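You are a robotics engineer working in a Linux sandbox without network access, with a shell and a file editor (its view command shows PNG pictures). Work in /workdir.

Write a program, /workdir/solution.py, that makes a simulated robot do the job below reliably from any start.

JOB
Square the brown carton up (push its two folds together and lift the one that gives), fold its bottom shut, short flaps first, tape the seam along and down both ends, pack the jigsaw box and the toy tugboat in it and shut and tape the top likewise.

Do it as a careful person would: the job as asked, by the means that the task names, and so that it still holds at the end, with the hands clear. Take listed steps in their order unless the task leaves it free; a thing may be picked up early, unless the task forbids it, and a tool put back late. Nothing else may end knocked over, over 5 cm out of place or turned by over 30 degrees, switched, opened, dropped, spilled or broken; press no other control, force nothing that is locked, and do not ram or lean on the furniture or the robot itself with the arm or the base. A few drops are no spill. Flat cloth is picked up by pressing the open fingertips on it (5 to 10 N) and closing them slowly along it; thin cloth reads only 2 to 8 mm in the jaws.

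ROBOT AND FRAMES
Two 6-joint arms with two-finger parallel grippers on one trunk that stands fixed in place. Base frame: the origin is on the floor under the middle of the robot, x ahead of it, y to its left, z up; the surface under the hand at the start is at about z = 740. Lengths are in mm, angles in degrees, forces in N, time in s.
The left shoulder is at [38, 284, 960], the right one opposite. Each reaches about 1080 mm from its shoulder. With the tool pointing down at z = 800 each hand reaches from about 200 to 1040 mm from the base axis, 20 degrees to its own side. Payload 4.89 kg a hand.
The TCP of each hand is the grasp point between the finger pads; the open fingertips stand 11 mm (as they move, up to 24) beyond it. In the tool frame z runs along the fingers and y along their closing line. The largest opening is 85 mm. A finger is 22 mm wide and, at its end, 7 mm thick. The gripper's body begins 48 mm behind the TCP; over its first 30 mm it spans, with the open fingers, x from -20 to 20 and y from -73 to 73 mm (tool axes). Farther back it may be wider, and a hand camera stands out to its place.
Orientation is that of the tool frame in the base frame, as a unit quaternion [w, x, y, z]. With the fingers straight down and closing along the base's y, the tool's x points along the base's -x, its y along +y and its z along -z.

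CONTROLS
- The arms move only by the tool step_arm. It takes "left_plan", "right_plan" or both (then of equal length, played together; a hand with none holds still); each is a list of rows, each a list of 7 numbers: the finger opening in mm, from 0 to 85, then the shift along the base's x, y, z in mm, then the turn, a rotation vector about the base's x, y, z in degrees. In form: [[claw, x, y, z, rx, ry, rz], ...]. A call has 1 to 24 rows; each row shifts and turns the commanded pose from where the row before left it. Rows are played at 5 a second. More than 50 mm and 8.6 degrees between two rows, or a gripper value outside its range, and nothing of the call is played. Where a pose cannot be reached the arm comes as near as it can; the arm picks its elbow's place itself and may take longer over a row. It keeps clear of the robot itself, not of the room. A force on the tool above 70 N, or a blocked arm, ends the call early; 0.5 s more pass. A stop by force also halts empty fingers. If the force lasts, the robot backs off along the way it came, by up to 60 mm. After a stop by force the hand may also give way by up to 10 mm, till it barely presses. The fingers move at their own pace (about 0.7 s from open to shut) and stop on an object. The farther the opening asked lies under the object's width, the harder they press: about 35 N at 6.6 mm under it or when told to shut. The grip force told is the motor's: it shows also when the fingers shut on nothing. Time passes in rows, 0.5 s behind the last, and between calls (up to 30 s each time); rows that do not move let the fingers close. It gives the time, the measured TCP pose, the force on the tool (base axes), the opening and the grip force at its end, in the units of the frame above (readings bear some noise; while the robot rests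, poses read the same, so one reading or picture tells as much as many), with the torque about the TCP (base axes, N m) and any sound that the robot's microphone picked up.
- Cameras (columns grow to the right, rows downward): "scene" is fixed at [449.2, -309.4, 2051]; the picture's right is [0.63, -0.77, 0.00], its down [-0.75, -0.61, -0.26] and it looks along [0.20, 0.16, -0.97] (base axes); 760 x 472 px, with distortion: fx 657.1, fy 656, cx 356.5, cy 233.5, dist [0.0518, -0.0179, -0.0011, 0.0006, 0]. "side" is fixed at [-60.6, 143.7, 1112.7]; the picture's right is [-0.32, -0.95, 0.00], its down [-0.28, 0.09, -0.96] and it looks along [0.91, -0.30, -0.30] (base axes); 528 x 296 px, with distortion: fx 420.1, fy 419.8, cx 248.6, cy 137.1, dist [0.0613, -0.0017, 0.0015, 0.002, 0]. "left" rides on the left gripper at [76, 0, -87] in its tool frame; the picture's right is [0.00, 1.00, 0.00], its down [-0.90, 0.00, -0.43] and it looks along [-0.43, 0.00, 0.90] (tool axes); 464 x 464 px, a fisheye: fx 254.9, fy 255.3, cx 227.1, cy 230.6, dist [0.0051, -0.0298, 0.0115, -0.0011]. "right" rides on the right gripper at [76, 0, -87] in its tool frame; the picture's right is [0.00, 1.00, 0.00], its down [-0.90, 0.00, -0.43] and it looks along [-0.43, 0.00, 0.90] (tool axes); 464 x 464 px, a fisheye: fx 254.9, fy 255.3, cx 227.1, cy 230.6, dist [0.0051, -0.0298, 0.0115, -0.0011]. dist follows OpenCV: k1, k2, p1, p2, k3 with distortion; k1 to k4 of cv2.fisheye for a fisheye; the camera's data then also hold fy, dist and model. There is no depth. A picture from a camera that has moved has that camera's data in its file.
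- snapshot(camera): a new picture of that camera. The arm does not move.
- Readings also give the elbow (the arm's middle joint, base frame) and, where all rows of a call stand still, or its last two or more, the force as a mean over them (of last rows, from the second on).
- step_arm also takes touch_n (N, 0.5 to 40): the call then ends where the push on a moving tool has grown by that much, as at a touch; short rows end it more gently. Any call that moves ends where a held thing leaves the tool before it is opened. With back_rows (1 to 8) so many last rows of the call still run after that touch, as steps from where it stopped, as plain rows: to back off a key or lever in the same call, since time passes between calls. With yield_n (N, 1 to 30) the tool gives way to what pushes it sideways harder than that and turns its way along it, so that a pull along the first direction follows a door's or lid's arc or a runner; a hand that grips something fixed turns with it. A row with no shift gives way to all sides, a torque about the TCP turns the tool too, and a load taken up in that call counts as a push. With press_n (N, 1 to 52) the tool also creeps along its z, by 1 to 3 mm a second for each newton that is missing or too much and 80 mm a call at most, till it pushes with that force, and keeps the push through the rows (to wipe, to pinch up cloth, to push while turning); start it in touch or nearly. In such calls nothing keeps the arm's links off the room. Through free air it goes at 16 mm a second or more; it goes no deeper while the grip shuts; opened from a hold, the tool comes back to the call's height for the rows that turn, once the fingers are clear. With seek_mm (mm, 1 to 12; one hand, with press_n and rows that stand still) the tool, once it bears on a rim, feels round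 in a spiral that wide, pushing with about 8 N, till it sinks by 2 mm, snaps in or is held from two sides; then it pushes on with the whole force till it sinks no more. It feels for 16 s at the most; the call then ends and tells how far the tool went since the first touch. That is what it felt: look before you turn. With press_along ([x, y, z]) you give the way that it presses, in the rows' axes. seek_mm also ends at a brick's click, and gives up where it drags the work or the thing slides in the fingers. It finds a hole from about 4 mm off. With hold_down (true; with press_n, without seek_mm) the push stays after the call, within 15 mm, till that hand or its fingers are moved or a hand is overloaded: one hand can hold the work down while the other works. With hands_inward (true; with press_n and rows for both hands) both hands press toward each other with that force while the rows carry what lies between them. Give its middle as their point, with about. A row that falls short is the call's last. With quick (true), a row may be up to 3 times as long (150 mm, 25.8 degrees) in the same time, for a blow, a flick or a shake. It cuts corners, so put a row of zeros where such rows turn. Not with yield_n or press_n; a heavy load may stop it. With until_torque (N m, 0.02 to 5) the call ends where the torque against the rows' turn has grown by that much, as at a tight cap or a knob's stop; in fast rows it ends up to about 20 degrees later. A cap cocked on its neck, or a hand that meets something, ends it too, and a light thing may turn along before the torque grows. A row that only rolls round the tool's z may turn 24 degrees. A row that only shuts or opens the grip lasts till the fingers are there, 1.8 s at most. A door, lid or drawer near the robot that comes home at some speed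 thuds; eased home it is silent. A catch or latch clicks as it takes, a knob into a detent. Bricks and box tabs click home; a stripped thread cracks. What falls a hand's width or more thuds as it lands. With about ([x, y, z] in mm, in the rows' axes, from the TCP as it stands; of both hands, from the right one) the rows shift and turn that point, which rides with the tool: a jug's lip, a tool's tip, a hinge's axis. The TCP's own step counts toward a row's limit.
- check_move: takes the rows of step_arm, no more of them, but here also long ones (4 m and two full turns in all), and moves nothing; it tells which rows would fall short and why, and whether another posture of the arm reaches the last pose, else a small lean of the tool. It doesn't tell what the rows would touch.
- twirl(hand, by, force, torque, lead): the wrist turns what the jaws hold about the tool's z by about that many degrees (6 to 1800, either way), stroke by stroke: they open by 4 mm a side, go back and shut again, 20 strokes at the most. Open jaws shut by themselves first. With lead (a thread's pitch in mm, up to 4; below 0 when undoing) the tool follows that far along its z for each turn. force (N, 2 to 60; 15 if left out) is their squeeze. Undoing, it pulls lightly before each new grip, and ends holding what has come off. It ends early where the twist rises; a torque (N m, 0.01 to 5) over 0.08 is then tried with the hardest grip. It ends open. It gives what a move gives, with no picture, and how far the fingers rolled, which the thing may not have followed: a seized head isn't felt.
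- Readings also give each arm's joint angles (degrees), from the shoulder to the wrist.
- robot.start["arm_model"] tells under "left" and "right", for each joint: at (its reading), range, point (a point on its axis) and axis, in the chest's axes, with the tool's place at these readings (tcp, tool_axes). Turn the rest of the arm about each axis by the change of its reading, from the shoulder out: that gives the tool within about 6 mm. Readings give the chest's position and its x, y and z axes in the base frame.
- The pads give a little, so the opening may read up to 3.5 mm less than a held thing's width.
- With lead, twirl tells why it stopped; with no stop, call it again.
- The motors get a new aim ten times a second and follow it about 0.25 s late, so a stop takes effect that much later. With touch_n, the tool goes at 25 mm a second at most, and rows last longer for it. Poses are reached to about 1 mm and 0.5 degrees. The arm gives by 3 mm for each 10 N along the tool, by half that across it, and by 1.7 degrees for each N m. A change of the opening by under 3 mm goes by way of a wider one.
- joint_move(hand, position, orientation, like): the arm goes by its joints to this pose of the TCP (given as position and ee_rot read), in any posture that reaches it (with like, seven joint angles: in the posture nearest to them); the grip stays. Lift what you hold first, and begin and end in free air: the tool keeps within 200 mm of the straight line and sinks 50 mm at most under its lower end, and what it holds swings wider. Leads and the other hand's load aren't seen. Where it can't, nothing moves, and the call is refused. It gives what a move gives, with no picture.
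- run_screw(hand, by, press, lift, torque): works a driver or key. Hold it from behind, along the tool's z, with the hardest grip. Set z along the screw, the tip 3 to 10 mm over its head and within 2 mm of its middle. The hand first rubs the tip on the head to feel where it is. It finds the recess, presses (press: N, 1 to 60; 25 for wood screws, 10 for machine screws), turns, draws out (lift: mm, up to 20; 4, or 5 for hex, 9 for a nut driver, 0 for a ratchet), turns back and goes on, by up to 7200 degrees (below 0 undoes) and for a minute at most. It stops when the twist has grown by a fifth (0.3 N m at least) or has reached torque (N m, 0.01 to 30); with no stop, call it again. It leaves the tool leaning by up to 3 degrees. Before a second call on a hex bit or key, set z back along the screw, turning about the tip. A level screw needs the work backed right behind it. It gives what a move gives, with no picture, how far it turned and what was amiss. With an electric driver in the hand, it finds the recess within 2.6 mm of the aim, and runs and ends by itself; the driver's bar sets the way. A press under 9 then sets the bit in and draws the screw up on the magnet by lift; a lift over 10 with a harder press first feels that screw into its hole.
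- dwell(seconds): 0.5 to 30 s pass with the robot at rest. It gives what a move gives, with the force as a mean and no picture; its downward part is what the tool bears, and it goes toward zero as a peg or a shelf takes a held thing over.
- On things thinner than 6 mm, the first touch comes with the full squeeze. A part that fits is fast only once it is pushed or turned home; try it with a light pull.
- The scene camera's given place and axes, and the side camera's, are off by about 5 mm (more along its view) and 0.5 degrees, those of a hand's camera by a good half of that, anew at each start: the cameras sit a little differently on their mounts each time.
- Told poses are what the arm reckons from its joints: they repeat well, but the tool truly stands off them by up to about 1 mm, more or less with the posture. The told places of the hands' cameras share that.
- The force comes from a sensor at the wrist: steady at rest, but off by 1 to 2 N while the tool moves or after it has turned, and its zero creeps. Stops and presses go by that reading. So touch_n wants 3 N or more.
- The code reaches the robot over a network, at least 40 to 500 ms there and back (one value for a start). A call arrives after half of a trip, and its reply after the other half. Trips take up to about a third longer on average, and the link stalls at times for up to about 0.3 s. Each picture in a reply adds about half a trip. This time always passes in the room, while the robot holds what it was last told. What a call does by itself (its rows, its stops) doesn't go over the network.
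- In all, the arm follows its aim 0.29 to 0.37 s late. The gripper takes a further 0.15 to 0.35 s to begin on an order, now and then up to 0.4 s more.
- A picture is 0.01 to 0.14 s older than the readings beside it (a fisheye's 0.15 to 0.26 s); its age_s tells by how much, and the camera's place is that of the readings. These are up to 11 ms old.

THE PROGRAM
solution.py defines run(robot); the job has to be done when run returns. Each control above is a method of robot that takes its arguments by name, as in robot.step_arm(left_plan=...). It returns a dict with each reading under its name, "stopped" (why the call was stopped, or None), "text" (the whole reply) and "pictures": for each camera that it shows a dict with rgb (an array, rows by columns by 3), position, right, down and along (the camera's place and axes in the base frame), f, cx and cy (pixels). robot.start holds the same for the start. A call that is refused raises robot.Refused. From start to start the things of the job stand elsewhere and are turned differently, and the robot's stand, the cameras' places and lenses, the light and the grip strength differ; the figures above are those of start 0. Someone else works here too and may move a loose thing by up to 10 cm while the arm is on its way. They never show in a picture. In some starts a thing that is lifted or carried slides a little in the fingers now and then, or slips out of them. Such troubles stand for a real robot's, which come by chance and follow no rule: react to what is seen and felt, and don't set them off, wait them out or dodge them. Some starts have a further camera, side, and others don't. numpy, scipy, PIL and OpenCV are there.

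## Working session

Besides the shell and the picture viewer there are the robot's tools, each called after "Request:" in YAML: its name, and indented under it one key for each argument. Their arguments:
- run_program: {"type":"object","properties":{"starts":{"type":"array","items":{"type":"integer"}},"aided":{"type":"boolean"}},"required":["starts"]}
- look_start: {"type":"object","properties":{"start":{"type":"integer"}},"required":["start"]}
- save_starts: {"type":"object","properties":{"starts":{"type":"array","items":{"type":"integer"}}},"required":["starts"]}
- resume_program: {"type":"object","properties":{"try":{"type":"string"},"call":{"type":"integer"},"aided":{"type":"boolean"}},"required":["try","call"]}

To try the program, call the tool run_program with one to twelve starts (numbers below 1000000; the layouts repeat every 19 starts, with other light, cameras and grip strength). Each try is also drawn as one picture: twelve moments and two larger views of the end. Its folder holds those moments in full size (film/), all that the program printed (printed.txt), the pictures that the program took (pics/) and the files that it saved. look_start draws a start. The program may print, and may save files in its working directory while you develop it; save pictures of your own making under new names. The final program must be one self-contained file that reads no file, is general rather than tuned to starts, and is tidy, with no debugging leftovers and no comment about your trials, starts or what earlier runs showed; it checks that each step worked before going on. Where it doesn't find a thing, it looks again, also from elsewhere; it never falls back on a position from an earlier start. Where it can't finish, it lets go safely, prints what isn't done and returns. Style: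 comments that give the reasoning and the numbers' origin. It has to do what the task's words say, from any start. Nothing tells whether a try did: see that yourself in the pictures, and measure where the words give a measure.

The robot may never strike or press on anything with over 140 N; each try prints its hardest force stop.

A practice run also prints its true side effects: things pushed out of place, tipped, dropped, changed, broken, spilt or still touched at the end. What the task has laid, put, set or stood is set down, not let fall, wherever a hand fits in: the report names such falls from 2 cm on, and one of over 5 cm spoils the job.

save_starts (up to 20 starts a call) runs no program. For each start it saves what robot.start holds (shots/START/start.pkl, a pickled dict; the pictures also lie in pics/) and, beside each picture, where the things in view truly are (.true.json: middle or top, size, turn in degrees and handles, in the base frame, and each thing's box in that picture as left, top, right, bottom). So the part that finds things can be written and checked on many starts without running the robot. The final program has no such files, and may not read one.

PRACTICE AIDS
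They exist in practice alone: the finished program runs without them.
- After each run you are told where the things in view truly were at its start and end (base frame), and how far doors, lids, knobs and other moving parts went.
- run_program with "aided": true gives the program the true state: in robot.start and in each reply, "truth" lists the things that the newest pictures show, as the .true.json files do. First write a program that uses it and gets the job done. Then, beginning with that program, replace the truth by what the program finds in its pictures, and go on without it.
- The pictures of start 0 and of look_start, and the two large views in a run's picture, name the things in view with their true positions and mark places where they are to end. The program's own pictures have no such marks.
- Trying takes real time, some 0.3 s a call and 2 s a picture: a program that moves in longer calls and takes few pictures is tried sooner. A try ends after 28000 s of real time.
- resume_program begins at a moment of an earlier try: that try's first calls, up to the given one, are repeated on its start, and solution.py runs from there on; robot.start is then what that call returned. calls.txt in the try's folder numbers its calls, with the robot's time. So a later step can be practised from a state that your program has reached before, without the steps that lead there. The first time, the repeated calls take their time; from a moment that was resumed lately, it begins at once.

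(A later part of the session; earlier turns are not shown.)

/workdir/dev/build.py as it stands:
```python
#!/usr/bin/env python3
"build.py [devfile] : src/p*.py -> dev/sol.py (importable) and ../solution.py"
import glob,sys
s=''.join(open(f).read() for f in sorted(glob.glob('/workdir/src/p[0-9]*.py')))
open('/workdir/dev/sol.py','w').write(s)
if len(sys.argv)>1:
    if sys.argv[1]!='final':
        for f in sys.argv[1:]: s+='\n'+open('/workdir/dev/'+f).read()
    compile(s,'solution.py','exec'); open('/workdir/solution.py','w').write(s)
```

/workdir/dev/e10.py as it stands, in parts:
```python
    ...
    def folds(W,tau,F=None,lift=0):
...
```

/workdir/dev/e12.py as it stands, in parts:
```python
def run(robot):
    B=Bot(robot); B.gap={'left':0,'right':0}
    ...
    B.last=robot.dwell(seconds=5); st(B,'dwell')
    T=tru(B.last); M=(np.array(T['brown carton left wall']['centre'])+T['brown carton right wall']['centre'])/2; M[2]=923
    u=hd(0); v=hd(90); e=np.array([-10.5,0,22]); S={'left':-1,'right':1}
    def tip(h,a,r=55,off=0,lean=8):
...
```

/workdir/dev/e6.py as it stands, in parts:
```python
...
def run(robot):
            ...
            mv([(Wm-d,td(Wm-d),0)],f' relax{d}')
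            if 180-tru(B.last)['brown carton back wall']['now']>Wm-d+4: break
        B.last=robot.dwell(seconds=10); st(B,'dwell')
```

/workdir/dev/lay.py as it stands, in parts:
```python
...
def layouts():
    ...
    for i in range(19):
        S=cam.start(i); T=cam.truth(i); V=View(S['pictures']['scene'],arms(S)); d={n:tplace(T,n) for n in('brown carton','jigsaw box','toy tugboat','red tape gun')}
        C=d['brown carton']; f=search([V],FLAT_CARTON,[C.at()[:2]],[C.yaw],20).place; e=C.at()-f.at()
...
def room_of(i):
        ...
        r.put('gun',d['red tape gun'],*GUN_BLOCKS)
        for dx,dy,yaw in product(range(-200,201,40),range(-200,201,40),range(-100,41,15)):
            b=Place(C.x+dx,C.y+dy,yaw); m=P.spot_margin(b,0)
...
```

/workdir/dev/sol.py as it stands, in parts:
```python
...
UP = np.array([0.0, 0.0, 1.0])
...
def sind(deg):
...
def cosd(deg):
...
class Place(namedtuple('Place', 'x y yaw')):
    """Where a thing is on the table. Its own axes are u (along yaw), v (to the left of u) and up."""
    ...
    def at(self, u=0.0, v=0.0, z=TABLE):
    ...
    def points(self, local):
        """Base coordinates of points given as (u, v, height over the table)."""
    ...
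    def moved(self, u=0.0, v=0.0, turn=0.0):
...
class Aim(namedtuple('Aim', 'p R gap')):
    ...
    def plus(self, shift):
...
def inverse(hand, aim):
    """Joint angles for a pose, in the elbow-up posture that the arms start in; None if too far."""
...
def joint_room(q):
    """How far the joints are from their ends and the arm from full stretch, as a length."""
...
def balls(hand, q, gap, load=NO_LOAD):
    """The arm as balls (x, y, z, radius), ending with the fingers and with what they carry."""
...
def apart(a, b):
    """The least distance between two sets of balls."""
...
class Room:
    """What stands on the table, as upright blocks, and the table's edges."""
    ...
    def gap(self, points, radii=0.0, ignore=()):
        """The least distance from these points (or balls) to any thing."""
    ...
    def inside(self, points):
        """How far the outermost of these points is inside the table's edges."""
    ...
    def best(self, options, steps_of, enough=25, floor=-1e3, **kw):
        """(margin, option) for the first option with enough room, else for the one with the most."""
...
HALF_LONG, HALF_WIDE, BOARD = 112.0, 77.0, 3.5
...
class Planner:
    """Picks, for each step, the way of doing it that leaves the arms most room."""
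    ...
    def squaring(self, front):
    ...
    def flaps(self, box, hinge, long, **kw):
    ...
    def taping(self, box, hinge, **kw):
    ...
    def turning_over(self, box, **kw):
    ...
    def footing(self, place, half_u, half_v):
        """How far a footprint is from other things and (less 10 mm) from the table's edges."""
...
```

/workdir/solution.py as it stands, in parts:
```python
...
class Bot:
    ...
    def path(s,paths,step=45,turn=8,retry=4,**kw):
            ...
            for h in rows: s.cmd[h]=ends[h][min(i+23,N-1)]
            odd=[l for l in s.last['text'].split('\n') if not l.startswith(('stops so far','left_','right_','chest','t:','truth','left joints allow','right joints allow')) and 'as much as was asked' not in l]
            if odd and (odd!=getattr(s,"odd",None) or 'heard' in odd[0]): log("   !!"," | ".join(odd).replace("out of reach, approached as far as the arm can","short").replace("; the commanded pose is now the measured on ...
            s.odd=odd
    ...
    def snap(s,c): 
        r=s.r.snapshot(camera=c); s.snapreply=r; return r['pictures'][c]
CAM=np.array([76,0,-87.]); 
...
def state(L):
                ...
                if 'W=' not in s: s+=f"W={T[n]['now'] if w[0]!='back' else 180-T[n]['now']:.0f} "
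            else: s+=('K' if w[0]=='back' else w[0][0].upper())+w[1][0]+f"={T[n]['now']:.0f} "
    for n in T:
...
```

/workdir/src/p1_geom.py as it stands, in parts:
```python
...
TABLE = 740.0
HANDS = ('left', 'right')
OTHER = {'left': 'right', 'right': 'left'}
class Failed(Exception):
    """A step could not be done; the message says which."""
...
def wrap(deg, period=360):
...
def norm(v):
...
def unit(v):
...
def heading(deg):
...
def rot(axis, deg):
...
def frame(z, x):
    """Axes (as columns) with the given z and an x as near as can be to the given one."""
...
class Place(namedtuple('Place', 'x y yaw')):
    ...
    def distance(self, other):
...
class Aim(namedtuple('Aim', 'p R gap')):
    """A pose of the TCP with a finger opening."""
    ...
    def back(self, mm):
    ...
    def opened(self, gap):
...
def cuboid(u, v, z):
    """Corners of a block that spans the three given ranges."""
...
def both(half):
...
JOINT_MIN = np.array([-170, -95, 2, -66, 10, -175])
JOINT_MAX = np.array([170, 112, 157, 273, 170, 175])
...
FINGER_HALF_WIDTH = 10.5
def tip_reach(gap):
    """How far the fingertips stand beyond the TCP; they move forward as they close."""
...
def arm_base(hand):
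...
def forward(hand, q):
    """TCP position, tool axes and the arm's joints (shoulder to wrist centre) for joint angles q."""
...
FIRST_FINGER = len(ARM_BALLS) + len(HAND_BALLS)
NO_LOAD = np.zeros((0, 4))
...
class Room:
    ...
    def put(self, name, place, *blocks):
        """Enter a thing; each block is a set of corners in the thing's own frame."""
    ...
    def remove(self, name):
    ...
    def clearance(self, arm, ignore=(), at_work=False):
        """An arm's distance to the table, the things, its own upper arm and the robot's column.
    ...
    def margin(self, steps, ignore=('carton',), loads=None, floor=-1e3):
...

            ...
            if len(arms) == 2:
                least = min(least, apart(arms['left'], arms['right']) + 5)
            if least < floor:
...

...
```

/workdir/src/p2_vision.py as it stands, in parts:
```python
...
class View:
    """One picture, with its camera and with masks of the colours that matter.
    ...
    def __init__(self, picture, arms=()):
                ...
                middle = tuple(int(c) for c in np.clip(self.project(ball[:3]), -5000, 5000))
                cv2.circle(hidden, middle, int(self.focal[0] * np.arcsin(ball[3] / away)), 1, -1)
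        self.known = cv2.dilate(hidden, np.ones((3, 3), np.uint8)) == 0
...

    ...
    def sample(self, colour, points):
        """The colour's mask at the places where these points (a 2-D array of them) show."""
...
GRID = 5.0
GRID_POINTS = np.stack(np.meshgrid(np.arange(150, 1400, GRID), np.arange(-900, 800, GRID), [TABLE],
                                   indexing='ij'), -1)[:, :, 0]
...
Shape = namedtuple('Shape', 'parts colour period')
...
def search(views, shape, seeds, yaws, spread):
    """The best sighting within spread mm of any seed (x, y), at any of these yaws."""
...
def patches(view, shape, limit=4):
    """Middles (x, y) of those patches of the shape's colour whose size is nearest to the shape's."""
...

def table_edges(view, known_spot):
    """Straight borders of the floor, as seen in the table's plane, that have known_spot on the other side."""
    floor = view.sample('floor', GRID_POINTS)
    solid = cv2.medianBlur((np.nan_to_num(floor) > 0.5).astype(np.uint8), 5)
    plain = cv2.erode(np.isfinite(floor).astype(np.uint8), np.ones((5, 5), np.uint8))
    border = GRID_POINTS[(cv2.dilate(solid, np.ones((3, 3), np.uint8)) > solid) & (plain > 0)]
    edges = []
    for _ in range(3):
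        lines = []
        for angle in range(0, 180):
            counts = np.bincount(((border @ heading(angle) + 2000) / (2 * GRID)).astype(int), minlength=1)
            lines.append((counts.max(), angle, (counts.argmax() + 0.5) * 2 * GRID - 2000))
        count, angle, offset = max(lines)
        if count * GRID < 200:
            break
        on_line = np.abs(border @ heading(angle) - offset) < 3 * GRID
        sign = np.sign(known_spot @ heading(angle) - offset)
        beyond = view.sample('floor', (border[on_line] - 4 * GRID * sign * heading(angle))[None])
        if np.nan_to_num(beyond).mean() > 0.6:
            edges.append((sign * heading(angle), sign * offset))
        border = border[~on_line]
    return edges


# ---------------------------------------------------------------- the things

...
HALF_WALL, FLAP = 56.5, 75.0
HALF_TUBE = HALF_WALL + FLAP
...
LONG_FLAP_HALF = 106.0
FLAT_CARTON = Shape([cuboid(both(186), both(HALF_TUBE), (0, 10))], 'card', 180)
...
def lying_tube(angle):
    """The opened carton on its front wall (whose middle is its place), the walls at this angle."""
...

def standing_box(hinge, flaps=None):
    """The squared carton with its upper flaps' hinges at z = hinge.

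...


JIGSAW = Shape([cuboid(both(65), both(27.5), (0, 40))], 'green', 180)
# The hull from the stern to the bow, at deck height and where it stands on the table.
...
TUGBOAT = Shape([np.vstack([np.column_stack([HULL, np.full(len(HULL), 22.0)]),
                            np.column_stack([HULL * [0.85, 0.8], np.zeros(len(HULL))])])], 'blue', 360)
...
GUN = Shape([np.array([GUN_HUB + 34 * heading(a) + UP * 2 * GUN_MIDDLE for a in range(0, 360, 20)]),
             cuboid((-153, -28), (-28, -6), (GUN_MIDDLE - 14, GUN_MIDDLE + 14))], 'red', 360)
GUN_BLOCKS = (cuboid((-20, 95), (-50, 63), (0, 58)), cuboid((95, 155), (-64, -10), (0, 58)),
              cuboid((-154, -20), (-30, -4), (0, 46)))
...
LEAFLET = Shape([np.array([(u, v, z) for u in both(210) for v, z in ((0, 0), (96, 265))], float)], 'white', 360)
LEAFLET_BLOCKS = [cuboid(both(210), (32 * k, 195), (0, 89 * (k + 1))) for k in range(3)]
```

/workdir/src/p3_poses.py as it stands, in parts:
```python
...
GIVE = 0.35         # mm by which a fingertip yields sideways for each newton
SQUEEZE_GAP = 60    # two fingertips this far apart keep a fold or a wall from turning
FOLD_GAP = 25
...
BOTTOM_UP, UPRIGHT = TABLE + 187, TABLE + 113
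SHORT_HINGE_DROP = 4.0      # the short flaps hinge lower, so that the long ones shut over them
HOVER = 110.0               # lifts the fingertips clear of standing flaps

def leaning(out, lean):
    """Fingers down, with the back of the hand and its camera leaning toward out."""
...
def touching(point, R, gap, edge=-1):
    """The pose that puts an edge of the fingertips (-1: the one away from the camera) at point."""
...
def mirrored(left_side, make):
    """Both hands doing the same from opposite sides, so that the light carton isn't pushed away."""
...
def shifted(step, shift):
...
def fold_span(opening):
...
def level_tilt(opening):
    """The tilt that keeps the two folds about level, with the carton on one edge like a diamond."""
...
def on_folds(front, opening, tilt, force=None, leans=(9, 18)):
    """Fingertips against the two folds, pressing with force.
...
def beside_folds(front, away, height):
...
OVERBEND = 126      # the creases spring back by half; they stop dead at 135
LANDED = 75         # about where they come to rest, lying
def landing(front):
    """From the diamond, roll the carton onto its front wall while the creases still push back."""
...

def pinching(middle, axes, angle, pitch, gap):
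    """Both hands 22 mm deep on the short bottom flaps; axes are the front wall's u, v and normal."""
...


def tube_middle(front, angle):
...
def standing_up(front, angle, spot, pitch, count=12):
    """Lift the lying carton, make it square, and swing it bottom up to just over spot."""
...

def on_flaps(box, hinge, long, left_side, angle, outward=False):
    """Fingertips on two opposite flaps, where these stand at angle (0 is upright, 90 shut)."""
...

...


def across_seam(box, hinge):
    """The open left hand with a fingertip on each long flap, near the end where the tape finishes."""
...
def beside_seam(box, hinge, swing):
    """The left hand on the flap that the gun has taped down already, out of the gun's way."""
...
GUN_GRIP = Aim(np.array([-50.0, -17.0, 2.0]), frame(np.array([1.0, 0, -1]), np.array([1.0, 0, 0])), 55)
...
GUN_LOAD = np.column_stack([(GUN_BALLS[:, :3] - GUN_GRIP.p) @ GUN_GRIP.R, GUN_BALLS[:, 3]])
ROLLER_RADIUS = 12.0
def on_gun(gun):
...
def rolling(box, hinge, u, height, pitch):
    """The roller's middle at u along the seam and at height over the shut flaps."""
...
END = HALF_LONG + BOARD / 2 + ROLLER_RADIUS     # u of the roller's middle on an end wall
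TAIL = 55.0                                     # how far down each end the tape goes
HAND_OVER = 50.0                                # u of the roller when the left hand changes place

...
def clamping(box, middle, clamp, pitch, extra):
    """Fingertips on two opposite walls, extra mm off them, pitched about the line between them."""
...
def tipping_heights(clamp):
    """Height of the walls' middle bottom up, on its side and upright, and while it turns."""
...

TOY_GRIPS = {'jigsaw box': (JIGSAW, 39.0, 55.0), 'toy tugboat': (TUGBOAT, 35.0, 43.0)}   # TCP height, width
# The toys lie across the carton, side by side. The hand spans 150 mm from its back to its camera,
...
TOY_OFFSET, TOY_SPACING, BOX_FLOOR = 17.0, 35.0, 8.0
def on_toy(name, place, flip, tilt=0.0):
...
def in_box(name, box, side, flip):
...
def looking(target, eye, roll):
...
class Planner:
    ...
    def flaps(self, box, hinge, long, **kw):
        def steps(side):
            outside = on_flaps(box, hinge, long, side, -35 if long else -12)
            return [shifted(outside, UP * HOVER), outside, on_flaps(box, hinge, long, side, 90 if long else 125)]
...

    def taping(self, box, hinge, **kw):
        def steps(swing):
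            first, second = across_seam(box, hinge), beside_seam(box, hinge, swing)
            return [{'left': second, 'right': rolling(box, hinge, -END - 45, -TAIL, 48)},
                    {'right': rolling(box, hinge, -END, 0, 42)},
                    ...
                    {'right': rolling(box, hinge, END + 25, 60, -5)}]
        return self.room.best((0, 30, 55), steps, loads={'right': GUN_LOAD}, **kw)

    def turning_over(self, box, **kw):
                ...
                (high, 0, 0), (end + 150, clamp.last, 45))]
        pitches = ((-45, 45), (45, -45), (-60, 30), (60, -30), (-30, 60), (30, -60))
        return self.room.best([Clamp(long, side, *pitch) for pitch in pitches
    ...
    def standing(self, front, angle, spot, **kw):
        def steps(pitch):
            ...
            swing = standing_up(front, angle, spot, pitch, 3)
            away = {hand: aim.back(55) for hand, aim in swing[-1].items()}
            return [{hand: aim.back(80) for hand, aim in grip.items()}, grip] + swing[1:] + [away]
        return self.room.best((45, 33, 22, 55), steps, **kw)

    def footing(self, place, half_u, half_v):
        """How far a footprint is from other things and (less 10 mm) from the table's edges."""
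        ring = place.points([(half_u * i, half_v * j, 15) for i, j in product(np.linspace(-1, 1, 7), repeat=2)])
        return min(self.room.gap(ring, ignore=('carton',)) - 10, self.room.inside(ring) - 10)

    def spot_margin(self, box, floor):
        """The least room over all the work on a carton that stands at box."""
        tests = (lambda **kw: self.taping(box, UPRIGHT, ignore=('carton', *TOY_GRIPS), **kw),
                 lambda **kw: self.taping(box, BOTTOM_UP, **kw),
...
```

```bash
cd /workdir/dev; cat > why.py <<'E'
from lay import *
def explain(r,steps,ignore=('carton',),loads={}):
    arms={}
    for k,s in enumerate(steps):
        t=f'  {k}'
        for h,a in s.items():
            q=inverse(h,a)
            if q is None: t+=f' {h} UNREACH {np.round(a.p)}'; continue
            A=arms[h]=balls(h,q,a.gap,loads.get(h,NO_LOAD)); lo=A[LOWER]; hi=A[7:FIRST_FINGER]
            t+=f' {h[0]} q{np.round(q).astype(int).tolist()} j{joint_room(q):.0f} tab{(hi[:,2]-hi[:,3]).min()-740:.0f} obs{r.gap(lo[:,:3],lo[:,3],ignore):.0f} self{apart(A[OUTER],A[UPPER]):.0f}'
        if len(arms)==2: t+=' aa%.0f'%apart(arms['left'],arms['right'])
        print(t)
class Ex(Room):
    def margin(s,steps,ignore=('carton',),loads=None,floor=-1e3):
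        if s.v>0: s.v-=1; explain(s,steps,ignore,loads or {})
        return Room.margin(s,steps,ignore,loads,floor)
def ex(i):
    r,d=room_of(i); e=Ex(); e.blocks=r.blocks; e.edges=r.edges; e.v=0; return e,d,Planner(e)
E
cat > t.py <<'E'
from why import *
e,d,P=ex(2); b=Place(641,-116,0)
print(P.footing(b,114,79),P.flaps(b,BOTTOM_UP,False),P.flaps(b,BOTTOM_UP,True),P.turning_over(b))
e.v=1; print(P.taping(b,BOTTOM_UP)); e.v=1; print(P.taping(b,UPRIGHT))
for i in(0,8,5):
    e,d,P=ex(i); e.v=1; print(i,P.squaring(d['brown carton'].moved(-75)))
E
timeout 100 python3 t.py
```

```text
34.977113810287406 (np.float64(8.906818229436794), -1) (np.float64(70.79435561381487), 1) (np.float64(40.98889348403812), Clamp(long=True, left_side=1, first=-60, last=30))
  0 l q[19, 36, 79, 125, 62, -68] j155 tab235 obs161 self315 r q[-1, -26, 160, 181, 44, -91] j-10 tab258 obs101 self32 aa141
  1 r q[-1, -25, 144, 160, 44, -91] j38 tab332 obs156 self128 aa94
  2 r q[0, 5, 110, 144, 45, -90] j104 tab373 obs243 self269 aa13
  3 l q[19, 34, 76, 120, 62, -68] j155 tab275 obs177 self319 aa14
  4 l q[41, 26, 76, 118, 103, 39] j201 tab352 obs271 self318 aa-13
  5 l q[41, 31, 86, 133, 103, 39] j201 tab242 obs171 self305 aa10
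  6 r q[0, 46, 46, 87, 45, -90] j94 tab313 obs101 self353 aa114
  7 r q[0, 50, 22, 67, 45, -90] j19 tab428 obs140 self370 aa97
(np.float64(-10.362662402892624), 0)
  0 l q[19, 40, 83, 134, 62, -68] j155 tab161 obs141 self310 r q[-1, 6, 167, 220, 44, -91] j-30 tab184 obs62 self-9 aa141
  1 r q[-1, -14, 152, 180, 44, -91] j15 tab258 obs102 self83 aa94
  2 r q[0, 10, 116, 156, 45, -90] j104 tab299 obs204 self250 aa13
  3 l q[19, 38, 81, 129, 62, -68] j155 tab201 obs149 self312 aa14
  4 l q[41, 29, 83, 128, 103, 39] j201 tab278 obs203 self309 aa-13
  5 l q[41, 37, 89, 142, 103, 39] j201 tab168 obs114 self300 aa10
  6 r q[0, 47, 54, 97, 45, -90] j105 tab239 obs78 self345 aa143
  7 r q[0, 46, 40, 81, 45, -90] j70 tab354 obs119 self358 aa151
(np.float64(-29.6874602998318), 0)
  0 l q[31, 33, 92, 134, 90, -1] j196 tab172 obs83 self297 right UNREACH [ 947. -273.  869.]
  1 l q[31, 43, 95, 146, 90, -1] j187 tab62 obs33 self293 right UNREACH [ 947. -273.  759.]
  2 l q[31, 43, 89, 141, 90, -1] j204 tab86 obs57 self301 right UNREACH [ 926. -259.  778.]
  3 l q[31, 38, 84, 131, 90, -1] j220 tab164 obs107 self308 right UNREACH [ 901. -244.  859.]
  4 l q[31, 41, 68, 118, 90, -1] j199 tab230 obs190 self329 r q[3, 58, 35, 79, 80, -147] j52 tab203 obs178 self362 aa145
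0 -1000.0
  0 l q[19, 70, 20, 92, 81, -78] j15 tab172 obs127 self371 r q[-18, 39, 78, 115, 78, -100] j205 tab171 obs80 self316 aa370
  1 l q[19, 74, 29, 104, 81, -78] j34 tab62 obs63 self366 r q[-18, 47, 82, 127, 78, -100] j194 tab61 obs30 self311 aa370
  2 l q[21, 75, 22, 99, 81, -77] j17 tab86 obs89 self370 r q[-18, 46, 81, 125, 72, -100] j187 tab78 obs38 self311 aa330
  3 left UNREACH [844. -81. 862.] r q[-15, 40, 79, 117, 72, -98] j186 tab159 obs111 self315 aa307
  4 left UNREACH [ 837. -133.  928.] r q[-10, 39, 75, 113, 72, -92] j186 tab203 obs176 self321 aa230
8 -1000.0
  0 l q[10, 14, 121, 140, 83, -54] j109 tab172 obs71 self236 r q[2, 35, 85, 115, 79, -114] j183 tab171 obs127 self306 aa370
  1 l q[10, 28, 124, 158, 83, -54] j98 tab62 obs-1 self223 r q[2, 43, 89, 128, 79, -114] j183 tab61 obs80 self300 aa370
  2 l q[13, 26, 121, 153, 83, -51] j109 tab86 obs26 self237 r q[3, 42, 89, 123, 74, -115] j181 tab78 obs100 self301 aa330
  3 l q[14, 18, 116, 140, 83, -50] j123 tab164 obs80 self251 r q[5, 35, 87, 115, 73, -112] j188 tab159 obs153 self303 aa287
  4 l q[18, 18, 105, 129, 84, -46] j157 tab230 obs164 self277 r q[11, 31, 87, 113, 73, -106] j188 tab203 obs214 self304 aa162
5 -0.7351442258688508
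```

```bash
cd /workdir/src; python3 - <<'E'
s=open('p3_poses.py').read()
a=s.index("            return [{'left': second, 'right': rolling(box, hinge, -END - 45"); b=s.index("        return self.room.best((0, 30, 55)")
s=s[:a]+"""            return [{'right': rolling(box, hinge, END + 18, -TAIL, 5)},
                    {'left': first, 'right': rolling(box, hinge, END + 18, 30, 8)},
                    {'right': rolling(box, hinge, HAND_OVER, ROLLER_RADIUS, 30)},
                    {'left': first.plus(UP * 25)}, {'left': second.plus(UP * 30)}, {'left': second},
                    {'right': rolling(box, hinge, -END, 0, 42)},
                    {'right': rolling(box, hinge, -END, -TAIL, 48)}]
"""+s[b:]
s=s.replace("HAND_OVER = 50.0 ","HAND_OVER = 60.0 ").replace("TAIL = 55.0 ","TAIL = 50.0 ")
open('p3_poses.py','w').write(s)
E
cd ../dev; ./build.py; cat > t.py <<'E'
from why import *
P=Planner(Room())
print('    '+''.join(f'{y:>12}' for y in range(200,-301,-100)))
for x in range(850,540,-50):
    s=f'{x} '
    for y in range(200,-301,-100):
        m={yaw:min(P.taping(Place(x,y,yaw),h,floor=0,enough=10)[0] for h in(UPRIGHT,BOTTOM_UP)) for yaw in range(-120,61,10)}
        ok=[k for k in m if m[k]>0]; s+=f'{(str(ok[0])+".."+str(ok[-1])) if ok else "-":>12}'
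    print(s)
for name,f in(('short',lambda b:P.flaps(b,BOTTOM_UP,False,floor=0,enough=1)),('long',lambda b:P.flaps(b,BOTTOM_UP,True,floor=0,enough=1)),('turn',lambda b:P.turning_over(b,floor=0,enough=1))):
  print(name)
  for x in range(800,590,-50):
    s=f'{x} '
    for y in range(100,-301,-100): s+=' '+''.join('#' if f(Place(x,y,yaw))[0]>0 else '.' for yaw in range(-90,31,10))
    print(s)
E
timeout 200 python3 t.py
```

```text
             200         100           0        -100        -200        -300
850            -           -    -40..-30    -30..-30           -           -
800            -    -40..-30    -40..-20    -50..-10    -30..-10           -
750     -50..-30    -40..-20    -40..-10      -50..0      -40..0      -20..0
700     -50..-20      -40..0     -50..10     -50..10     -50..10      -40..0
650       -30..0     -60..10     -50..20     -50..20     -60..10    -50..-40
600      -20..10     -40..20     -70..30     -60..20    -60..-30    -60..-40
550      -20..20     -80..30     -50..30    -60..-20    -60..-30    -70..-50
short
800  #............ ##........... ###.......... ..#.......... .............
750  ##........... ####......... #####........ #####........ ...##........
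700  ####......... #####........ ######....... ########..... .#######.....
650  #####.....### #######.....# #########.... ##########... #########....
600  #######.##### #########.### ###########.# ##########... #########....
long
800  .......####.. ........###.. ........####. .........###. ...........#.
750  ......######. ......####### .......###### ........##### .........####
700  .....######## .....######## ......####### .......###### ........#####
650  ...########## ....######### .....######## ......####### .......######
600  .############ ...########## ....######### .....######## ......#######
turn
800  #........#... #........#... #........#... ............. .............
750  #.......##... ##......###.. ##.......##.. ##.......##.. ..........#..
700  ##.....####.. ###....#####. ###.....####. ###.....####. ###......###.
650  ###...######. ####..####### ####...###### ####....##### ###.....####.
600  ####.######## ############# #####.####### ####...###### ###.....#####
```

```bash
cd /workdir/src; python3 - <<'E'
s=open('p3_poses.py').read()
a=s.index("def on_flaps("); b=s.index("def across_seam(")
s=s[:a]+'''Fold = namedtuple('Fold', 'long left_side sway')


def on_flaps(box, hinge, fold, angle, outward=False):
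    """Fingertips on two opposite flaps, where these stand at angle (0 is upright, 90 shut).

    The hands lean apart so as not to meet; sway leans both toward the robot, for more reach.
    """
    axis, half, radius, lean = (box.v, HALF_WIDE, 48, 25) if fold.long else (box.u, HALF_LONG, 55, 8)
    middle = box.at(z=hinge if fold.long else hinge - SHORT_HINGE_DROP)
    face = -BOARD / 2 if outward else BOARD / 2

    def make(out):
        point = (middle + out * half + radius * (cosd(angle) * UP - sind(angle) * out)
                 + face * (cosd(angle) * out + sind(angle) * UP))
        R = leaning(out, lean - fold.sway if out[0] > 0 else lean + fold.sway / 2)
        return touching(point, R, FOLD_GAP, 1 if outward else -1)
    return mirrored(fold.left_side * axis, make)


'''+s[b:]
a=s.index("        def steps(side):\n            outside"); b=s.index("    def taping(")
s=s[:a]+'''        def steps(fold):
            outside = on_flaps(box, hinge, fold, -35 if long else -12)
            return [shifted(outside, UP * 60), outside, on_flaps(box, hinge, fold, 90 if long else 125)]
        sways = (0, 12) if long else (0, 12, 22)
        return self.room.best([Fold(long, side, sway) for sway in sways for side in (1, -1)], steps, **kw)

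'''+s[b:]
s=s.replace("pitches = ((-45, 45), (45, -45), (-60, 30), (60, -30), (-30, 60), (30, -60))","pitches = ((-45, 45), (45, -45), (-60, 30), (60, -30), (-72, 18), (72, -18))")
a=s.index("    def footing("); b=s.index("    def spot_margin(")
s=s[:a]+'''    def footing(self, place, half_u, half_v):
        """How far a footprint is from other things, and the part that takes load from the table's edges."""
        grid = np.array(list(product(np.linspace(-1, 1, 7), repeat=2)))
        ring = place.points(np.column_stack([grid * [half_u, half_v], np.full(len(grid), 15)]))
        return min(self.room.gap(ring, ignore=('carton',)) - 10,
                   self.room.inside(place.at() + 0.82 * (ring - place.at())))

'''+s[b:]
open('p3_poses.py','w').write(s)
E
cd ../dev; ./build.py; sed -i 's/range(-200,201,40),range(-200,201,40),range(-100,41,15)/range(-210,151,30),range(-180,211,30),range(-50,21,10)/' lay.py; (timeout 400 python3 lay.py 0 1 2 3 4 5 6 7 8 9 > o1.txt & timeout 400 python3 lay.py 10 11 12 13 14 15 16 17 18 > o2.txt; wait); cat o1.txt o2.txt
```

```text
0 sq -1000 gun 45 57 [(12, 737, -160, 0), (12, 707, -40, 10), (12, 707, -70, 0), (12, 707, -100, 0)] yaws [-30, -20, -10, 0, 10, 20] 7s
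1 sq 27 gun 55 74 [(12, 752, -164, -10), (12, 722, -104, 0), (12, 722, -104, -10), (12, 722, -134, 0)] yaws [-50, -40, -30, -20, -10, 0, 10, 20] 6s
2 sq 16 gun 55 79 [(12, 705, -104, 0), (12, 705, -134, 0), (12, 675, -44, 10), (12, 675, -44, 0)] yaws [-50, -40, -30, -20, -10, 0, 10, 20] 8s
3 sq 29 gun 45 94 [(12, 740, -142, 0), (12, 740, -142, -10), (12, 740, -172, -10), (12, 740, -202, -10)] yaws [-50, -40, -30, -20, -10, 0, 10, 20] 7s
4 sq 39 gun 21 77 [(12, 725, 4, -20), (12, 725, -86, -10), (12, 695, 64, 0), (12, 695, 34, -10)] yaws [-50, -40, -30, -20, -10, 0, 10, 20] 5s
5 sq -1 gun 55 237 [(12, 709, -110, 0), (12, 709, -140, 0), (12, 709, -170, -10), (12, 679, 10, 10)] yaws [-50, -40, -30, -20, -10, 0, 10, 20] 11s
6 sq 38 gun 55 195 [(12, 682, -47, 10), (12, 682, -77, 10), (12, 682, -77, 0), (12, 652, 13, 10)] yaws [-50, -40, -30, -20, -10, 0, 10, 20] 12s
7 sq 30 gun 55 137 [(12, 739, -160, 0), (12, 709, -40, -20), (12, 709, -70, 0), (12, 709, -70, -10)] yaws [-50, -40, -30, -20, -10, 0, 10, 20] 7s
8 sq -1000 gun 55 4 [(5, 761, -190, 0), (5, 761, -190, -10), (3, 761, -160, -10), (1, 761, -70, -10)] yaws [-10, 0] 2s
9 sq 26 gun 55 186 [(12, 723, -206, -10), (12, 693, -56, 10), (12, 663, -26, 20), (12, 663, -26, 10)] yaws [-50, -40, -30, -20, -10, 0, 10, 20] 11s
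10 sq 35 gun -1000 74 [(12, 729, -81, -20), (12, 729, -111, -10), (12, 729, -141, 0), (12, 729, -141, -10)] yaws [-50, -40, -30, -20, -10, 0, 10, 20] 5s
11 sq 61 gun 54 117 [(12, 735, -140, 0), (12, 735, -170, -10), (12, 735, -200, -10), (12, 735, -230, -10)] yaws [-50, -40, -30, -20, -10, 0, 10, 20] 9s
12 sq 37 gun 55 121 [(12, 675, -16, 0), (12, 675, -46, 10), (12, 675, -46, 0), (12, 675, -76, 20)] yaws [-50, -40, -30, -20, -10, 0, 10, 20] 10s
13 sq -2 gun 55 113 [(12, 744, -156, 0), (12, 714, -66, -10), (12, 714, -66, -20), (12, 714, -96, 0)] yaws [-50, -40, -30, -20, -10, 0, 10, 20] 6s
14 sq 35 gun 55 277 [(12, 725, -150, 0), (12, 695, -30, 10), (12, 695, -60, 10), (12, 695, -90, 0)] yaws [-50, -40, -30, -20, -10, 0, 10, 20] 13s
15 sq 20 gun 55 216 [(12, 721, -74, -10), (12, 721, -104, 0), (12, 721, -104, -10), (12, 721, -134, 0)] yaws [-50, -40, -30, -20, -10, 0, 10, 20] 11s
16 sq -1000 gun -1000 67 [(12, 721, -23, -20), (12, 691, 37, 0), (12, 691, -23, -20), (12, 691, -53, 0)] yaws [-50, -40, -30, -20, -10, 0, 10, 20] 9s
17 sq -5 gun 55 185 [(12, 724, -105, 0), (12, 694, -15, 10), (12, 694, -45, 10), (12, 694, -45, 0)] yaws [-50, -40, -30, -20, -10, 0, 10, 20] 10s
18 sq 49 gun 41 137 [(12, 716, -64, -10), (12, 716, -64, -20), (12, 716, -94, 0), (12, 716, -94, -10)] yaws [-50, -40, -30, -20, -10, 0, 10, 20] 8s
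```

```bash
cd /workdir/src; python3 - <<'E'
s=open('p1_geom.py').read()
s=s.replace("least = min(least, apart(arms['left'], arms['right']) + 5)","""# The arms' places are known far better than the things', so less room will do here.
                least = min(least, 3 * (apart(arms['left'], arms['right']) + 5))""")
open('p1_geom.py','w').write(s)

s=open('p2_vision.py').read()
s=s.replace("int(self.focal[0] * np.arcsin(ball[3] / away))","int(self.focal[0] * np.arcsin(ball[3] / away) * 1.25)")
a=s.index("def table_edges("); b=s.index("# ---------------------------------------------------------------- the things")
s=s[:a]+'''def table_edges(view, known_spot):
    """The long straight borders between table and floor, as (inward normal, offset)."""
    floor = cv2.GaussianBlur(view.sample('floor', GRID_POINTS), (5, 5), 1.0)
    slope = np.stack(np.gradient(floor), -1)
    steep = np.nan_to_num(np.linalg.norm(slope, axis=-1)) > 0.12
    points, slope = GRID_POINTS[steep], slope[steep]
    lines = []
    for angle in range(360):
        inward = heading(angle)
        drop = -slope @ inward[:2]
        drop *= drop > cosd(25) * np.linalg.norm(slope, axis=1)
        depth = (known_spot - points) @ inward
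        # Summed over a strip, the drop of the floor's mask is the length of the border within it.
        lengths = np.convolve(np.bincount(np.clip(depth / GRID, 0, 199).astype(int), drop * GRID, 200)[:160], np.ones(4), 'same')
        lines.append((lengths.max(), angle, known_spot @ inward - lengths.argmax() * GRID))
    edges = []
    for length, angle, offset in sorted(lines, reverse=True):
        if length > 130 and all(heading(angle) @ normal < cosd(70) for normal, _ in edges):
            edges.append((heading(angle), offset))
    return edges


'''+s[b:]
a=s.index("def standing_box("); b=s.index("JIGSAW = ")
s=s[:a]+'''def standing_box(hinge, long=90, short=90):
    """The squared carton; its upper flaps hinge at z = hinge and stand at these angles (90 is shut)."""
    top = hinge - TABLE
    return Shape([np.vstack([
        cuboid(both(HALF_LONG + 1.5), both(HALF_WIDE + 1.5), (0, top + 1)),
        cuboid(both(LONG_FLAP_HALF), both(HALF_WIDE + 1.5 - FLAP * sind(long)), (top + FLAP * cosd(long),)),
        cuboid(both(HALF_LONG + 1.5 - FLAP * sind(short)), both(HALF_WIDE - 5), (top - 4 + FLAP * cosd(short),))])],
        'card', 180)


'''+s[b:]
s=s.replace("LEAFLET_BLOCKS = [cuboid(both(210), (32 * k, 195), (0, 89 * (k + 1))) for k in range(3)]",
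"""LEAFLET_BLOCKS = [cuboid(both(210), (32 * k, 195), (0, 89 * (k + 1))) for k in range(3)]
BEHIND_LEAFLET = cuboid(both(1500), (280, 400), (0, 1200))      # kept clear, for the room's wall""")
open('p2_vision.py','w').write(s)

s=open('p3_poses.py').read()
a=s.index("    axis, half, radius, lean = (box.v"); b=s.index("def across_seam(")
s=s[:a]+'''    axis, half, radius, lean = (box.v, HALF_WIDE, 43, 25) if fold.long else (box.u, HALF_LONG, 48, 8)
    middle = box.at(z=hinge if fold.long else hinge - SHORT_HINGE_DROP)

    def make(out):
        R = leaning(out, lean - fold.sway if out[0] > 0 else lean + fold.sway / 2)
        face = (cosd(angle) * out + sind(angle) * UP) * (-1 if outward else 1)
        point = middle + out * half + radius * (cosd(angle) * UP - sind(angle) * out)
        return touching(point + face * (BOARD / 2 + FINGER_HALF_WIDTH * abs(face @ R[:, 0])), R, FOLD_GAP, 0)
    return mirrored(fold.left_side * axis, make)


def outside_flaps(box, hinge, fold):
    """Where folding begins: the long top flaps have been spread for packing, the others are upright."""
    return on_flaps(box, hinge, fold, -44 if fold.long and hinge == UPRIGHT else -22)


def backed(step, mm):
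    return {hand: aim.back(mm) for hand, aim in step.items()}


'''+s[b:]
s=s.replace("""            outside = on_flaps(box, hinge, fold, -35 if long else -12)
            return [shifted(outside, UP * 60), outside, on_flaps(box, hinge, fold, 90 if long else 125)]""",
"""            outside = outside_flaps(box, hinge, fold)
            return [backed(outside, 65), outside, on_flaps(box, hinge, fold, 90 if long else OVERFOLD)]""")
s=s.replace("Fold = namedtuple(","""# A crease springs back by 60 to 70 degrees, less when it has been held. The short flaps have to stay
# down within a few degrees of level, or the long ones jam on their edges.
OVERFOLD = 143
Fold = namedtuple(""")
s=s.replace("""            away = {hand: aim.back(55) for hand, aim in swing[-1].items()}
            return [{hand: aim.back(80) for hand, aim in grip.items()}, grip] + swing[1:] + [away]""",
"""            return [shifted(backed(grip, 70), UP * 40), backed(grip, 70), grip] + swing[1:] + [backed(swing[-1], 70)]""")
s=s.replace("HOVER = 110.0               # lifts the fingertips clear of standing flaps","HOVER = 120.0               # from this high over its work a hand's camera sees all of it")
s+='''
    def work_spots(self, around):
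        """Places for the standing carton, roomiest first.

        The seam has to point roughly at the robot: the gun is drawn toward it, from nearly the right
        arm's full reach to where the elbow is folded.
        """
        spots = []
        for x, y, yaw in product(range(600, 790, 20), range(-210, 211, 35), range(-40, 21, 10)):
            box = Place(x, around.y + y, yaw)
            floor = max([0] + [margin - 12 for margin, _ in spots])
            margin = self.spot_margin(box, floor)
            if margin > floor:
                spots.append((min(margin, 30), box))
        return sorted(spots, key=lambda spot: (-round(spot[0] / 4), spot[1].distance(around)))

    def landing_for(self, spot, front):
        """(margin, place of the front wall) to lay the opened carton down, for standing it up at spot."""
        top = (0, None)
        shifts = sorted(product(range(-200, 201, 40), repeat=2), key=lambda d: np.hypot(*d))
        for (dx, dy), yaw in product(shifts, (-70, -85, -55, -100, -40)):
            place = Place(front.x + dx, front.y + dy, yaw)
            margin = self.footing(place.moved(15), HALF_LONG + 20, HALF_TUBE)
            if margin > top[0]:
                diamond = on_folds(place, OVERBEND, level_tilt(OVERBEND))
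                steps = [shifted(diamond, UP * 50), landing(place)[-1], leaving_folds(place)[-1]]
                margin = min(margin, self.room.margin(steps, floor=top[0]))
            if margin > top[0]:
                margin = min(margin, self.standing(place, LANDED, spot, floor=top[0])[0])
            if margin > top[0]:
                top = (margin, place)
            if top[0] >= 22:
                break
        return top
'''
s=s.replace("def pinching(",'''def leaving_folds(front):
    """The right hand follows its fold while the creases relax, then both go up and out."""
    left = landing(front)[-1]['left']
    right = [on_folds(front, a, a, 0)['right'].plus(front.u * (LANDED - a) * 1.2) for a in (70, 62)]
    return [{'right': right[0]}, {'right': right[1]},
            {'left': left.plus(UP * 5 - front.u * 15), 'right': right[1].plus(front.u * 10)},
            {'left': left.plus(UP * 190 - front.u * 25), 'right': right[1].plus(UP * 60 + front.u * 10)}]


def pinching(''')
open('p3_poses.py','w').write(s)
E
cat > p4_arms.py <<'E'


# ---------------------------------------------------------------- moving the arms

class Slipped(Failed):
    """What a hand was holding has left it."""


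# Out of the scene camera's way and high over everything on the table.
PARKED = {'left': Aim(np.array([400.0, 400.0, 1130.0]), frame(-UP, heading(180)), 85),
          'right': Aim(np.array([380.0, -560.0, 1130.0]), frame(-UP, heading(180)), 85)}


def turn_between(first, second):
    return Rotation.from_matrix(second @ first.T).as_rotvec(degrees=True)


class Arms:
    """The robot's two arms: absolute moves, collision-free travel, forces and pictures."""

    def __init__(self, robot, room):
        self.robot, self.room = robot, room
        self.reading = robot.start
        self.aims = {hand: self.pose(hand) for hand in HANDS}   # where the hands are meant to be
        self.told = dict(self.aims)                             # what the robot's next rows start from
        self.loads = {}     # for each hand that holds something, that thing as balls
        self.sounds = []
        self.random = np.random.RandomState(0)

    def pose(self, hand):
        w, x, y, z = self.reading[hand + '_ee_rot']
        return Aim(np.array(self.reading[hand + '_position'], float), Rotation.from_quat([x, y, z, w]).as_matrix(),
                   float(np.clip(self.reading[hand + '_finger_gap'], 0, 85)))

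    def force(self, hand):
        return np.array(self.reading[hand + '_wrist_force'], float)

    def joints(self, hand):
        return np.delete(np.array(self.reading[hand + '_joint angles'], float), 2)  # the third isn't there

    def balls(self, hand, q=None, gap=None):
        return balls(hand, self.joints(hand) if q is None else q, self.pose(hand).gap if gap is None else gap,
                     self.loads.get(hand, NO_LOAD))

    def _call(self, control, **arguments):
        try:
            reply = getattr(self.robot, control)(**arguments)
        except self.robot.Refused as refusal:
            raise Failed(f'the robot refused a call ({refusal})') from None
        self.sounds += re.findall(r'heard: ([^\n]*)', reply['text'])
        return reply

    def view(self, camera):
        picture = self._call('snapshot', camera=camera)['pictures'][camera]
        return View(picture, [self.balls(hand)[:FIRST_FINGER + 6] for hand in HANDS])

    def wait(self, seconds):
        self.reading = self._call('dwell', seconds=seconds)

    def _rows(self, steps, stride):
        """Cut steps into the ends of rows, for every hand that has to move."""
        displaced = [hand for hand in HANDS if self.told[hand] is not self.aims[hand]]
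        here = {hand: self.told[hand] for hand in HANDS if hand in displaced or any(hand in step for step in steps)}
        rows = []
        for step in steps:
            goal = {hand: step.get(hand, self.aims[hand]) for hand in here}
            self.aims.update(goal)
            turns = {hand: turn_between(here[hand].R, goal[hand].R) for hand in here}
            count = int(np.ceil(max(max(norm(goal[hand].p - here[hand].p) / stride, norm(turns[hand]) / 8, 1e-6)
                                    for hand in here)))
            for k in np.arange(1, count) / count:
                rows.append({hand: Aim(here[hand].p + k * (goal[hand].p - here[hand].p),
                                       Rotation.from_rotvec(k * turns[hand], degrees=True).as_matrix() @ here[hand].R,
                                       goal[hand].gap) for hand in here})
            rows.append(goal)
            here = goal
        return rows

    def move(self, *steps, stride=45.0, touch=None, settle=0):
        """Go through the steps in straight lines, stride mm a row.

        With touch, stop where a hand meets that force, and tell whether one did. settle adds still
        rows, after which the forces read true and a picture is sharp.
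        """
        rows = self._rows(steps, stride)
        rows += rows[-1:] * settle
        for _ in range(len(rows) // 24 + 6):
            if not rows:
                return False
            chunk, rows = rows[:24], rows[24:]
            plans = {}
            for hand in chunk[0]:
                ends = [self.told[hand]] + [row[hand] for row in chunk]
                plans[hand + '_plan'] = [[float(b.gap), *map(float, b.p - a.p), *map(float, turn_between(a.R, b.R))]
                                         for a, b in zip(ends, ends[1:])]
            self.reading = self._call('step_arm', **plans, **({'touch_n': touch} if touch else {}))
            self.told.update(chunk[-1])
            text = self.reading['text']
            if not self.reading['stopped'] and 'short' not in text and 'out of reach' not in text:
                continue
            # A stop makes the robot forget both hands' aims, and with them any pressing.
            for hand in HANDS if self.reading['stopped'] else chunk[0]:
                self.told[hand] = self.pose(hand)._replace(gap=self.told[hand].gap)
            stop = re.search(r'stopped in row (\d+) \((\w+) hand\): the held thing left', text)
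            if stop and stop.group(2) not in self.loads:
                # This is also told when open fingers merely stop pressing on something: go on.
                rest = chunk[int(stop.group(1)) - 1:] + rows
                rows = self._rows(rest, max(stride, 20) * 1.05)
                continue
            self.aims.update({hand: self.told[hand] for hand in HANDS if any(hand in step for step in steps)})
            if stop:
                raise Slipped(f'the {stop.group(2)} hand lost what it held')
            if touch and self.reading['stopped'] and 'touch' in text:
                return True
            raise Failed('an arm was stopped: ' + text.splitlines()[0])
        if rows:
            raise Failed('a move was stopped again and again')
        return False

    def nudge(self, shifts, **options):
        return self.move({hand: self.aims[hand].plus(shift) for hand, shift in shifts.items()}, **options)

    def set_gap(self, gap, *hands):
        self.move({hand: self.aims[hand].opened(gap) for hand in hands})

    def tare(self):
        """The forces now. The sensors' zeros shift by up to 10 N as the hands turn."""
        self.wait(0.5)
        return {hand: self.force(hand) for hand in HANDS}

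    def _room_at(self, joints, gaps, ignore):
        arms = {hand: self.balls(hand, joints[hand], gaps.get(hand)) for hand in HANDS}
        return min([self.room.clearance(arms[hand], ignore) for hand in gaps] + [apart(*arms.values()) + 10])

    @staticmethod
    def _between(waypoints):
        """Joint angles in small steps along straight lines through the waypoints."""
        for a, b in zip(waypoints, waypoints[1:]):
            # Weighted by how far each joint moves or turns the hand, so that a step fits in one row.
            count = int(max(np.abs(b[hand] - a[hand]) @ [.3, .3, .25, .13, .13, .12] for hand in HANDS)) + 1
            for k in np.arange(1, count + 1) / count:
                yield {hand: a[hand] + k * (b[hand] - a[hand]) for hand in HANDS}

    def _route(self, start, goals, ignore, tries):
        """Waypoints from the joint angles start to the goals that keep clear of everything, or None."""
        end = {**start, **{hand: inverse(hand, aim) for hand, aim in goals.items()}}
        gaps = {hand: max(aim.gap, self.pose(hand).gap) for hand, aim in goals.items()}
        last = self._room_at(end, gaps, ignore)
        need = min(20, self._room_at(start, gaps, ignore), last) - 2

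        def changed(joints, change):
            return {hand: np.clip(q + change * (hand in goals), JOINT_MIN, JOINT_MAX) for hand, q in joints.items()}
        # Leaning the upper arm back lifts the hand; after that, try detours at random.
        lift = np.array([0, -1, 0, 0, 0, 0])
        detours = [[]] + [[changed(start, lift * a), changed(end, lift * b)] for a, b in product((0, 8, 16, 30), repeat=2)][1:]
        halfway = {hand: (start[hand] + end[hand]) / 2 for hand in HANDS}
        detours += [[changed(start, lift * self.random.uniform(0, 15)),
                     changed(halfway, lift * 12 + self.random.normal(0, 18, 6)),
                     changed(end, lift * self.random.uniform(0, 15))] for _ in range(tries)]
        for detour in detours if last > -5 else []:
            waypoints = [start, *detour, end]
            if all(self._room_at(joints, gaps, ignore) >= need for joints in self._between(waypoints)):
                return waypoints
        return None

    def travel(self, goals, ignore=(), settle=1):
        """Take the hands through free air to the goals ({hand: Aim}), together or else one by one."""
        if any(inverse(hand, aim) is None for hand, aim in goals.items()):
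            raise Failed('a place is out of reach')
        orders = [[goals]]
        if len(goals) == 2:
            for first in HANDS:
                second = OTHER[first]
                orders += [[{first: goals[first]}, {second: goals[second]}],
                           [{second: PARKED[second].opened(goals[second].gap)}, {first: goals[first]}, {second: goals[second]}]]
        for tries, order in product((0, 60), sorted(orders, key=len)):
            waypoints = [{hand: self.joints(hand) for hand in HANDS}]
            for leg in order:
                route = self._route(waypoints[-1], leg, ignore, tries)
                if route is None:
                    break
                waypoints += route[1:]
            else:
                steps = [{hand: Aim(*forward(hand, joints[hand])[:2], aim.gap) for hand, aim in goals.items()}
                         for joints in self._between(waypoints)]
                self.move(*steps[:-1], goals, stride=48, settle=settle)
                return
        raise Failed('found no free way for the arms')

    def park(self, *hands):
        self.travel({hand: PARKED[hand].opened(0 if hand in self.loads else 85) for hand in hands or HANDS})
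E
cat > p5_job.py <<'E'


# ---------------------------------------------------------------- the job

TOY_BLOCKS = {'jigsaw box': JIGSAW.parts[0], 'toy tugboat': cuboid(both(54), both(23), (0, 46))}
TOY_LOAD = np.array([(TOY_OFFSET + x, 0, 14, 32) for x in (-42, 0, 42)], float)
# The carton's bottom is shut when it is turned over; its open top flaps are stiff enough to stand on.
CARTON_LOAD = NO_LOAD
GOOD_MATCH = 0.55       # a true outline scores 0.7 to 1, a chance one under 0.4


class Job:
    def __init__(self, robot):
        self.room = Room()
        self.plan = Planner(self.room)
        self.arms = Arms(robot, self.room)
        self.places, self.shapes = {}, {}
        self.scene_error = np.zeros(3)      # what to add to a place found by the scene camera
        self.spot = self.gun_home = None
        self.opening = 0
        self.packed = []

    # ------------------------------------------------------------ finding things

    def note(self, name, place, shape=None):
        """Remember where a thing is, also as an obstacle."""
        self.places[name], self.shapes[name] = place, shape or self.shapes[name]
        blocks = GUN_BLOCKS if name == 'gun' else [TOY_BLOCKS.get(name, self.shapes[name].parts[0])]
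        self.room.put(name, place, *blocks)

    def spotted(self, views, shapes, near=None):
        """The best (sighting, shape) of any of the shapes anywhere in the views, or None."""
        found = []
        for shape in shapes:
            seeds = [seed for view in views for seed in patches(view, shape)] + ([near.at()[:2]] if near else [])
            sighting = search(views, shape, seeds, np.arange(0, shape.period, 12), 70 if shape.colour == 'card' else 45)
            if sighting and sighting.match > GOOD_MATCH and sighting.seen > 0.6:
                found.append((sighting, shape))
        return max(found, key=lambda item: item[0].match, default=None)

    def find(self, name, *shapes):
        """Look for a thing with the scene camera; failing that, with the hands' cameras from several places."""
        shapes = shapes or [self.shapes[name]]
        before = self.places.get(name)
        free = [hand for hand in HANDS if hand not in self.arms.loads and not self.busy(hand)]
        self.arms.park(*free)
        found, shift = self.spotted([self.arms.view('scene')], shapes, before), self.scene_error
        centre = self.places.get('carton', Place(700, -100, -45))
        for u, v in ((0, 0), (330, 50), (-330, 0)) * (found is None):
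            target = centre.at(u, v)
            for hand in sorted(free, key=lambda hand: norm(target - arm_base(hand)[1])):
                if found is None and self.look_at(hand, target, 430):
                    found, shift = self.spotted([self.arms.view(hand)], shapes, before), np.zeros(3)
                    self.arms.park(hand)
        if found is None:
            raise Failed(f"can't find the {name}")
        place, shape = found[0].place, found[1]
        usual = before.yaw if before else -45
        self.note(name, Place(place.x + shift[0], place.y + shift[1], usual + wrap(place.yaw - usual, shape.period)), shape)

    def busy(self, hand):
        return hand == 'left' and getattr(self, 'holding_down', False)

    def look_at(self, hand, target, distance):
        """Put a hand's camera over target; False if the arm can't."""
        toward = unit((arm_base(hand)[1] - target) * [1, 1, 0])
        options = [looking(target, target + distance * (UP * cosd(slant) + toward * sind(slant)), rot(UP, roll) @ toward)
                   for slant in (15, 30, 45) for roll in (0, 70, -70, 130, -130)]
        other = {OTHER[hand]: self.arms.aims[OTHER[hand]]}
        margin, aim = self.room.best(options, lambda aim: [{hand: aim, **other}], floor=0)
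        if aim is not None:
            self.arms.travel({hand: aim})
        return aim is not None

    def check(self, name, hands, shapes=None):
        """Measure a thing anew from where these hands are. False if it isn't near where it was."""
        views, place = [self.arms.view(hand) for hand in hands], self.places[name]
        shapes = shapes or [self.shapes[name]]
        fit = search(views, shapes[len(shapes) // 2], [place.at()[:2]], place.yaw + np.array([-8, 0, 8]), 28)
        fit, shape = max([(refine(views, shape, fit.place, 6), shape) for shape in shapes], key=lambda item: item[0].match)
        if fit.match < GOOD_MATCH or fit.seen < 0.25:
            return False
        self.note(name, fit.place, shape)
        return True

    def approach(self, name, hover, shapes=None):
        """Take the hands to hover(place) over a thing and measure it from there.

        Someone may have moved it meanwhile, so go on until it lies where the hands expect it.
        """
        for _ in range(4):
            place = self.places[name]
            goals = hover(place)
            self.arms.travel(goals)
            if not self.check(name, goals, shapes):
                self.find(name)
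            elif place.distance(self.places[name]) < 30 and abs(place.yaw - self.places[name].yaw) < 8:
                return self.places[name]
        raise Failed(f"can't get a good look at the {name}")

    @staticmethod
    def chosen(choice, what):
        margin, option = choice
        if margin < -4:     # the balls are drawn about this much too big
            raise Failed(f'there is no room to {what}')
        return option

    def survey(self):
        """Find everything. The leaflet comes first: it is the one thing tall enough to be in the arms' way."""
        view = View(self.arms.reading['pictures']['scene'], [self.arms.balls(hand) for hand in HANDS])
        if not self.find_leaflet(view):
            self.arms.nudge({hand: UP * max(0, 1100 - self.arms.aims[hand].p[2]) for hand in HANDS})
        self.arms.park()
        view = self.arms.view('scene')
        if not self.find_leaflet(view):
            raise Failed("can't find the leaflet")
        for name, shape in (('carton', FLAT_CARTON), ('gun', GUN), ('jigsaw box', JIGSAW), ('toy tugboat', TUGBOAT)):
            found = self.spotted([view], [shape])
            if found:
                self.note(name, found[0].place, shape)
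            else:
                self.find(name, shape)
        # The flat carton's outline is the same both ways round; its slots tell which fold is the left.
        carton = self.places['carton']
        carton = carton._replace(yaw=wrap(carton.yaw + 45, 180) - 45)
        self.note('carton', carton)
        self.room.edges = table_edges(view, carton.at())
        if not self.room.edges:
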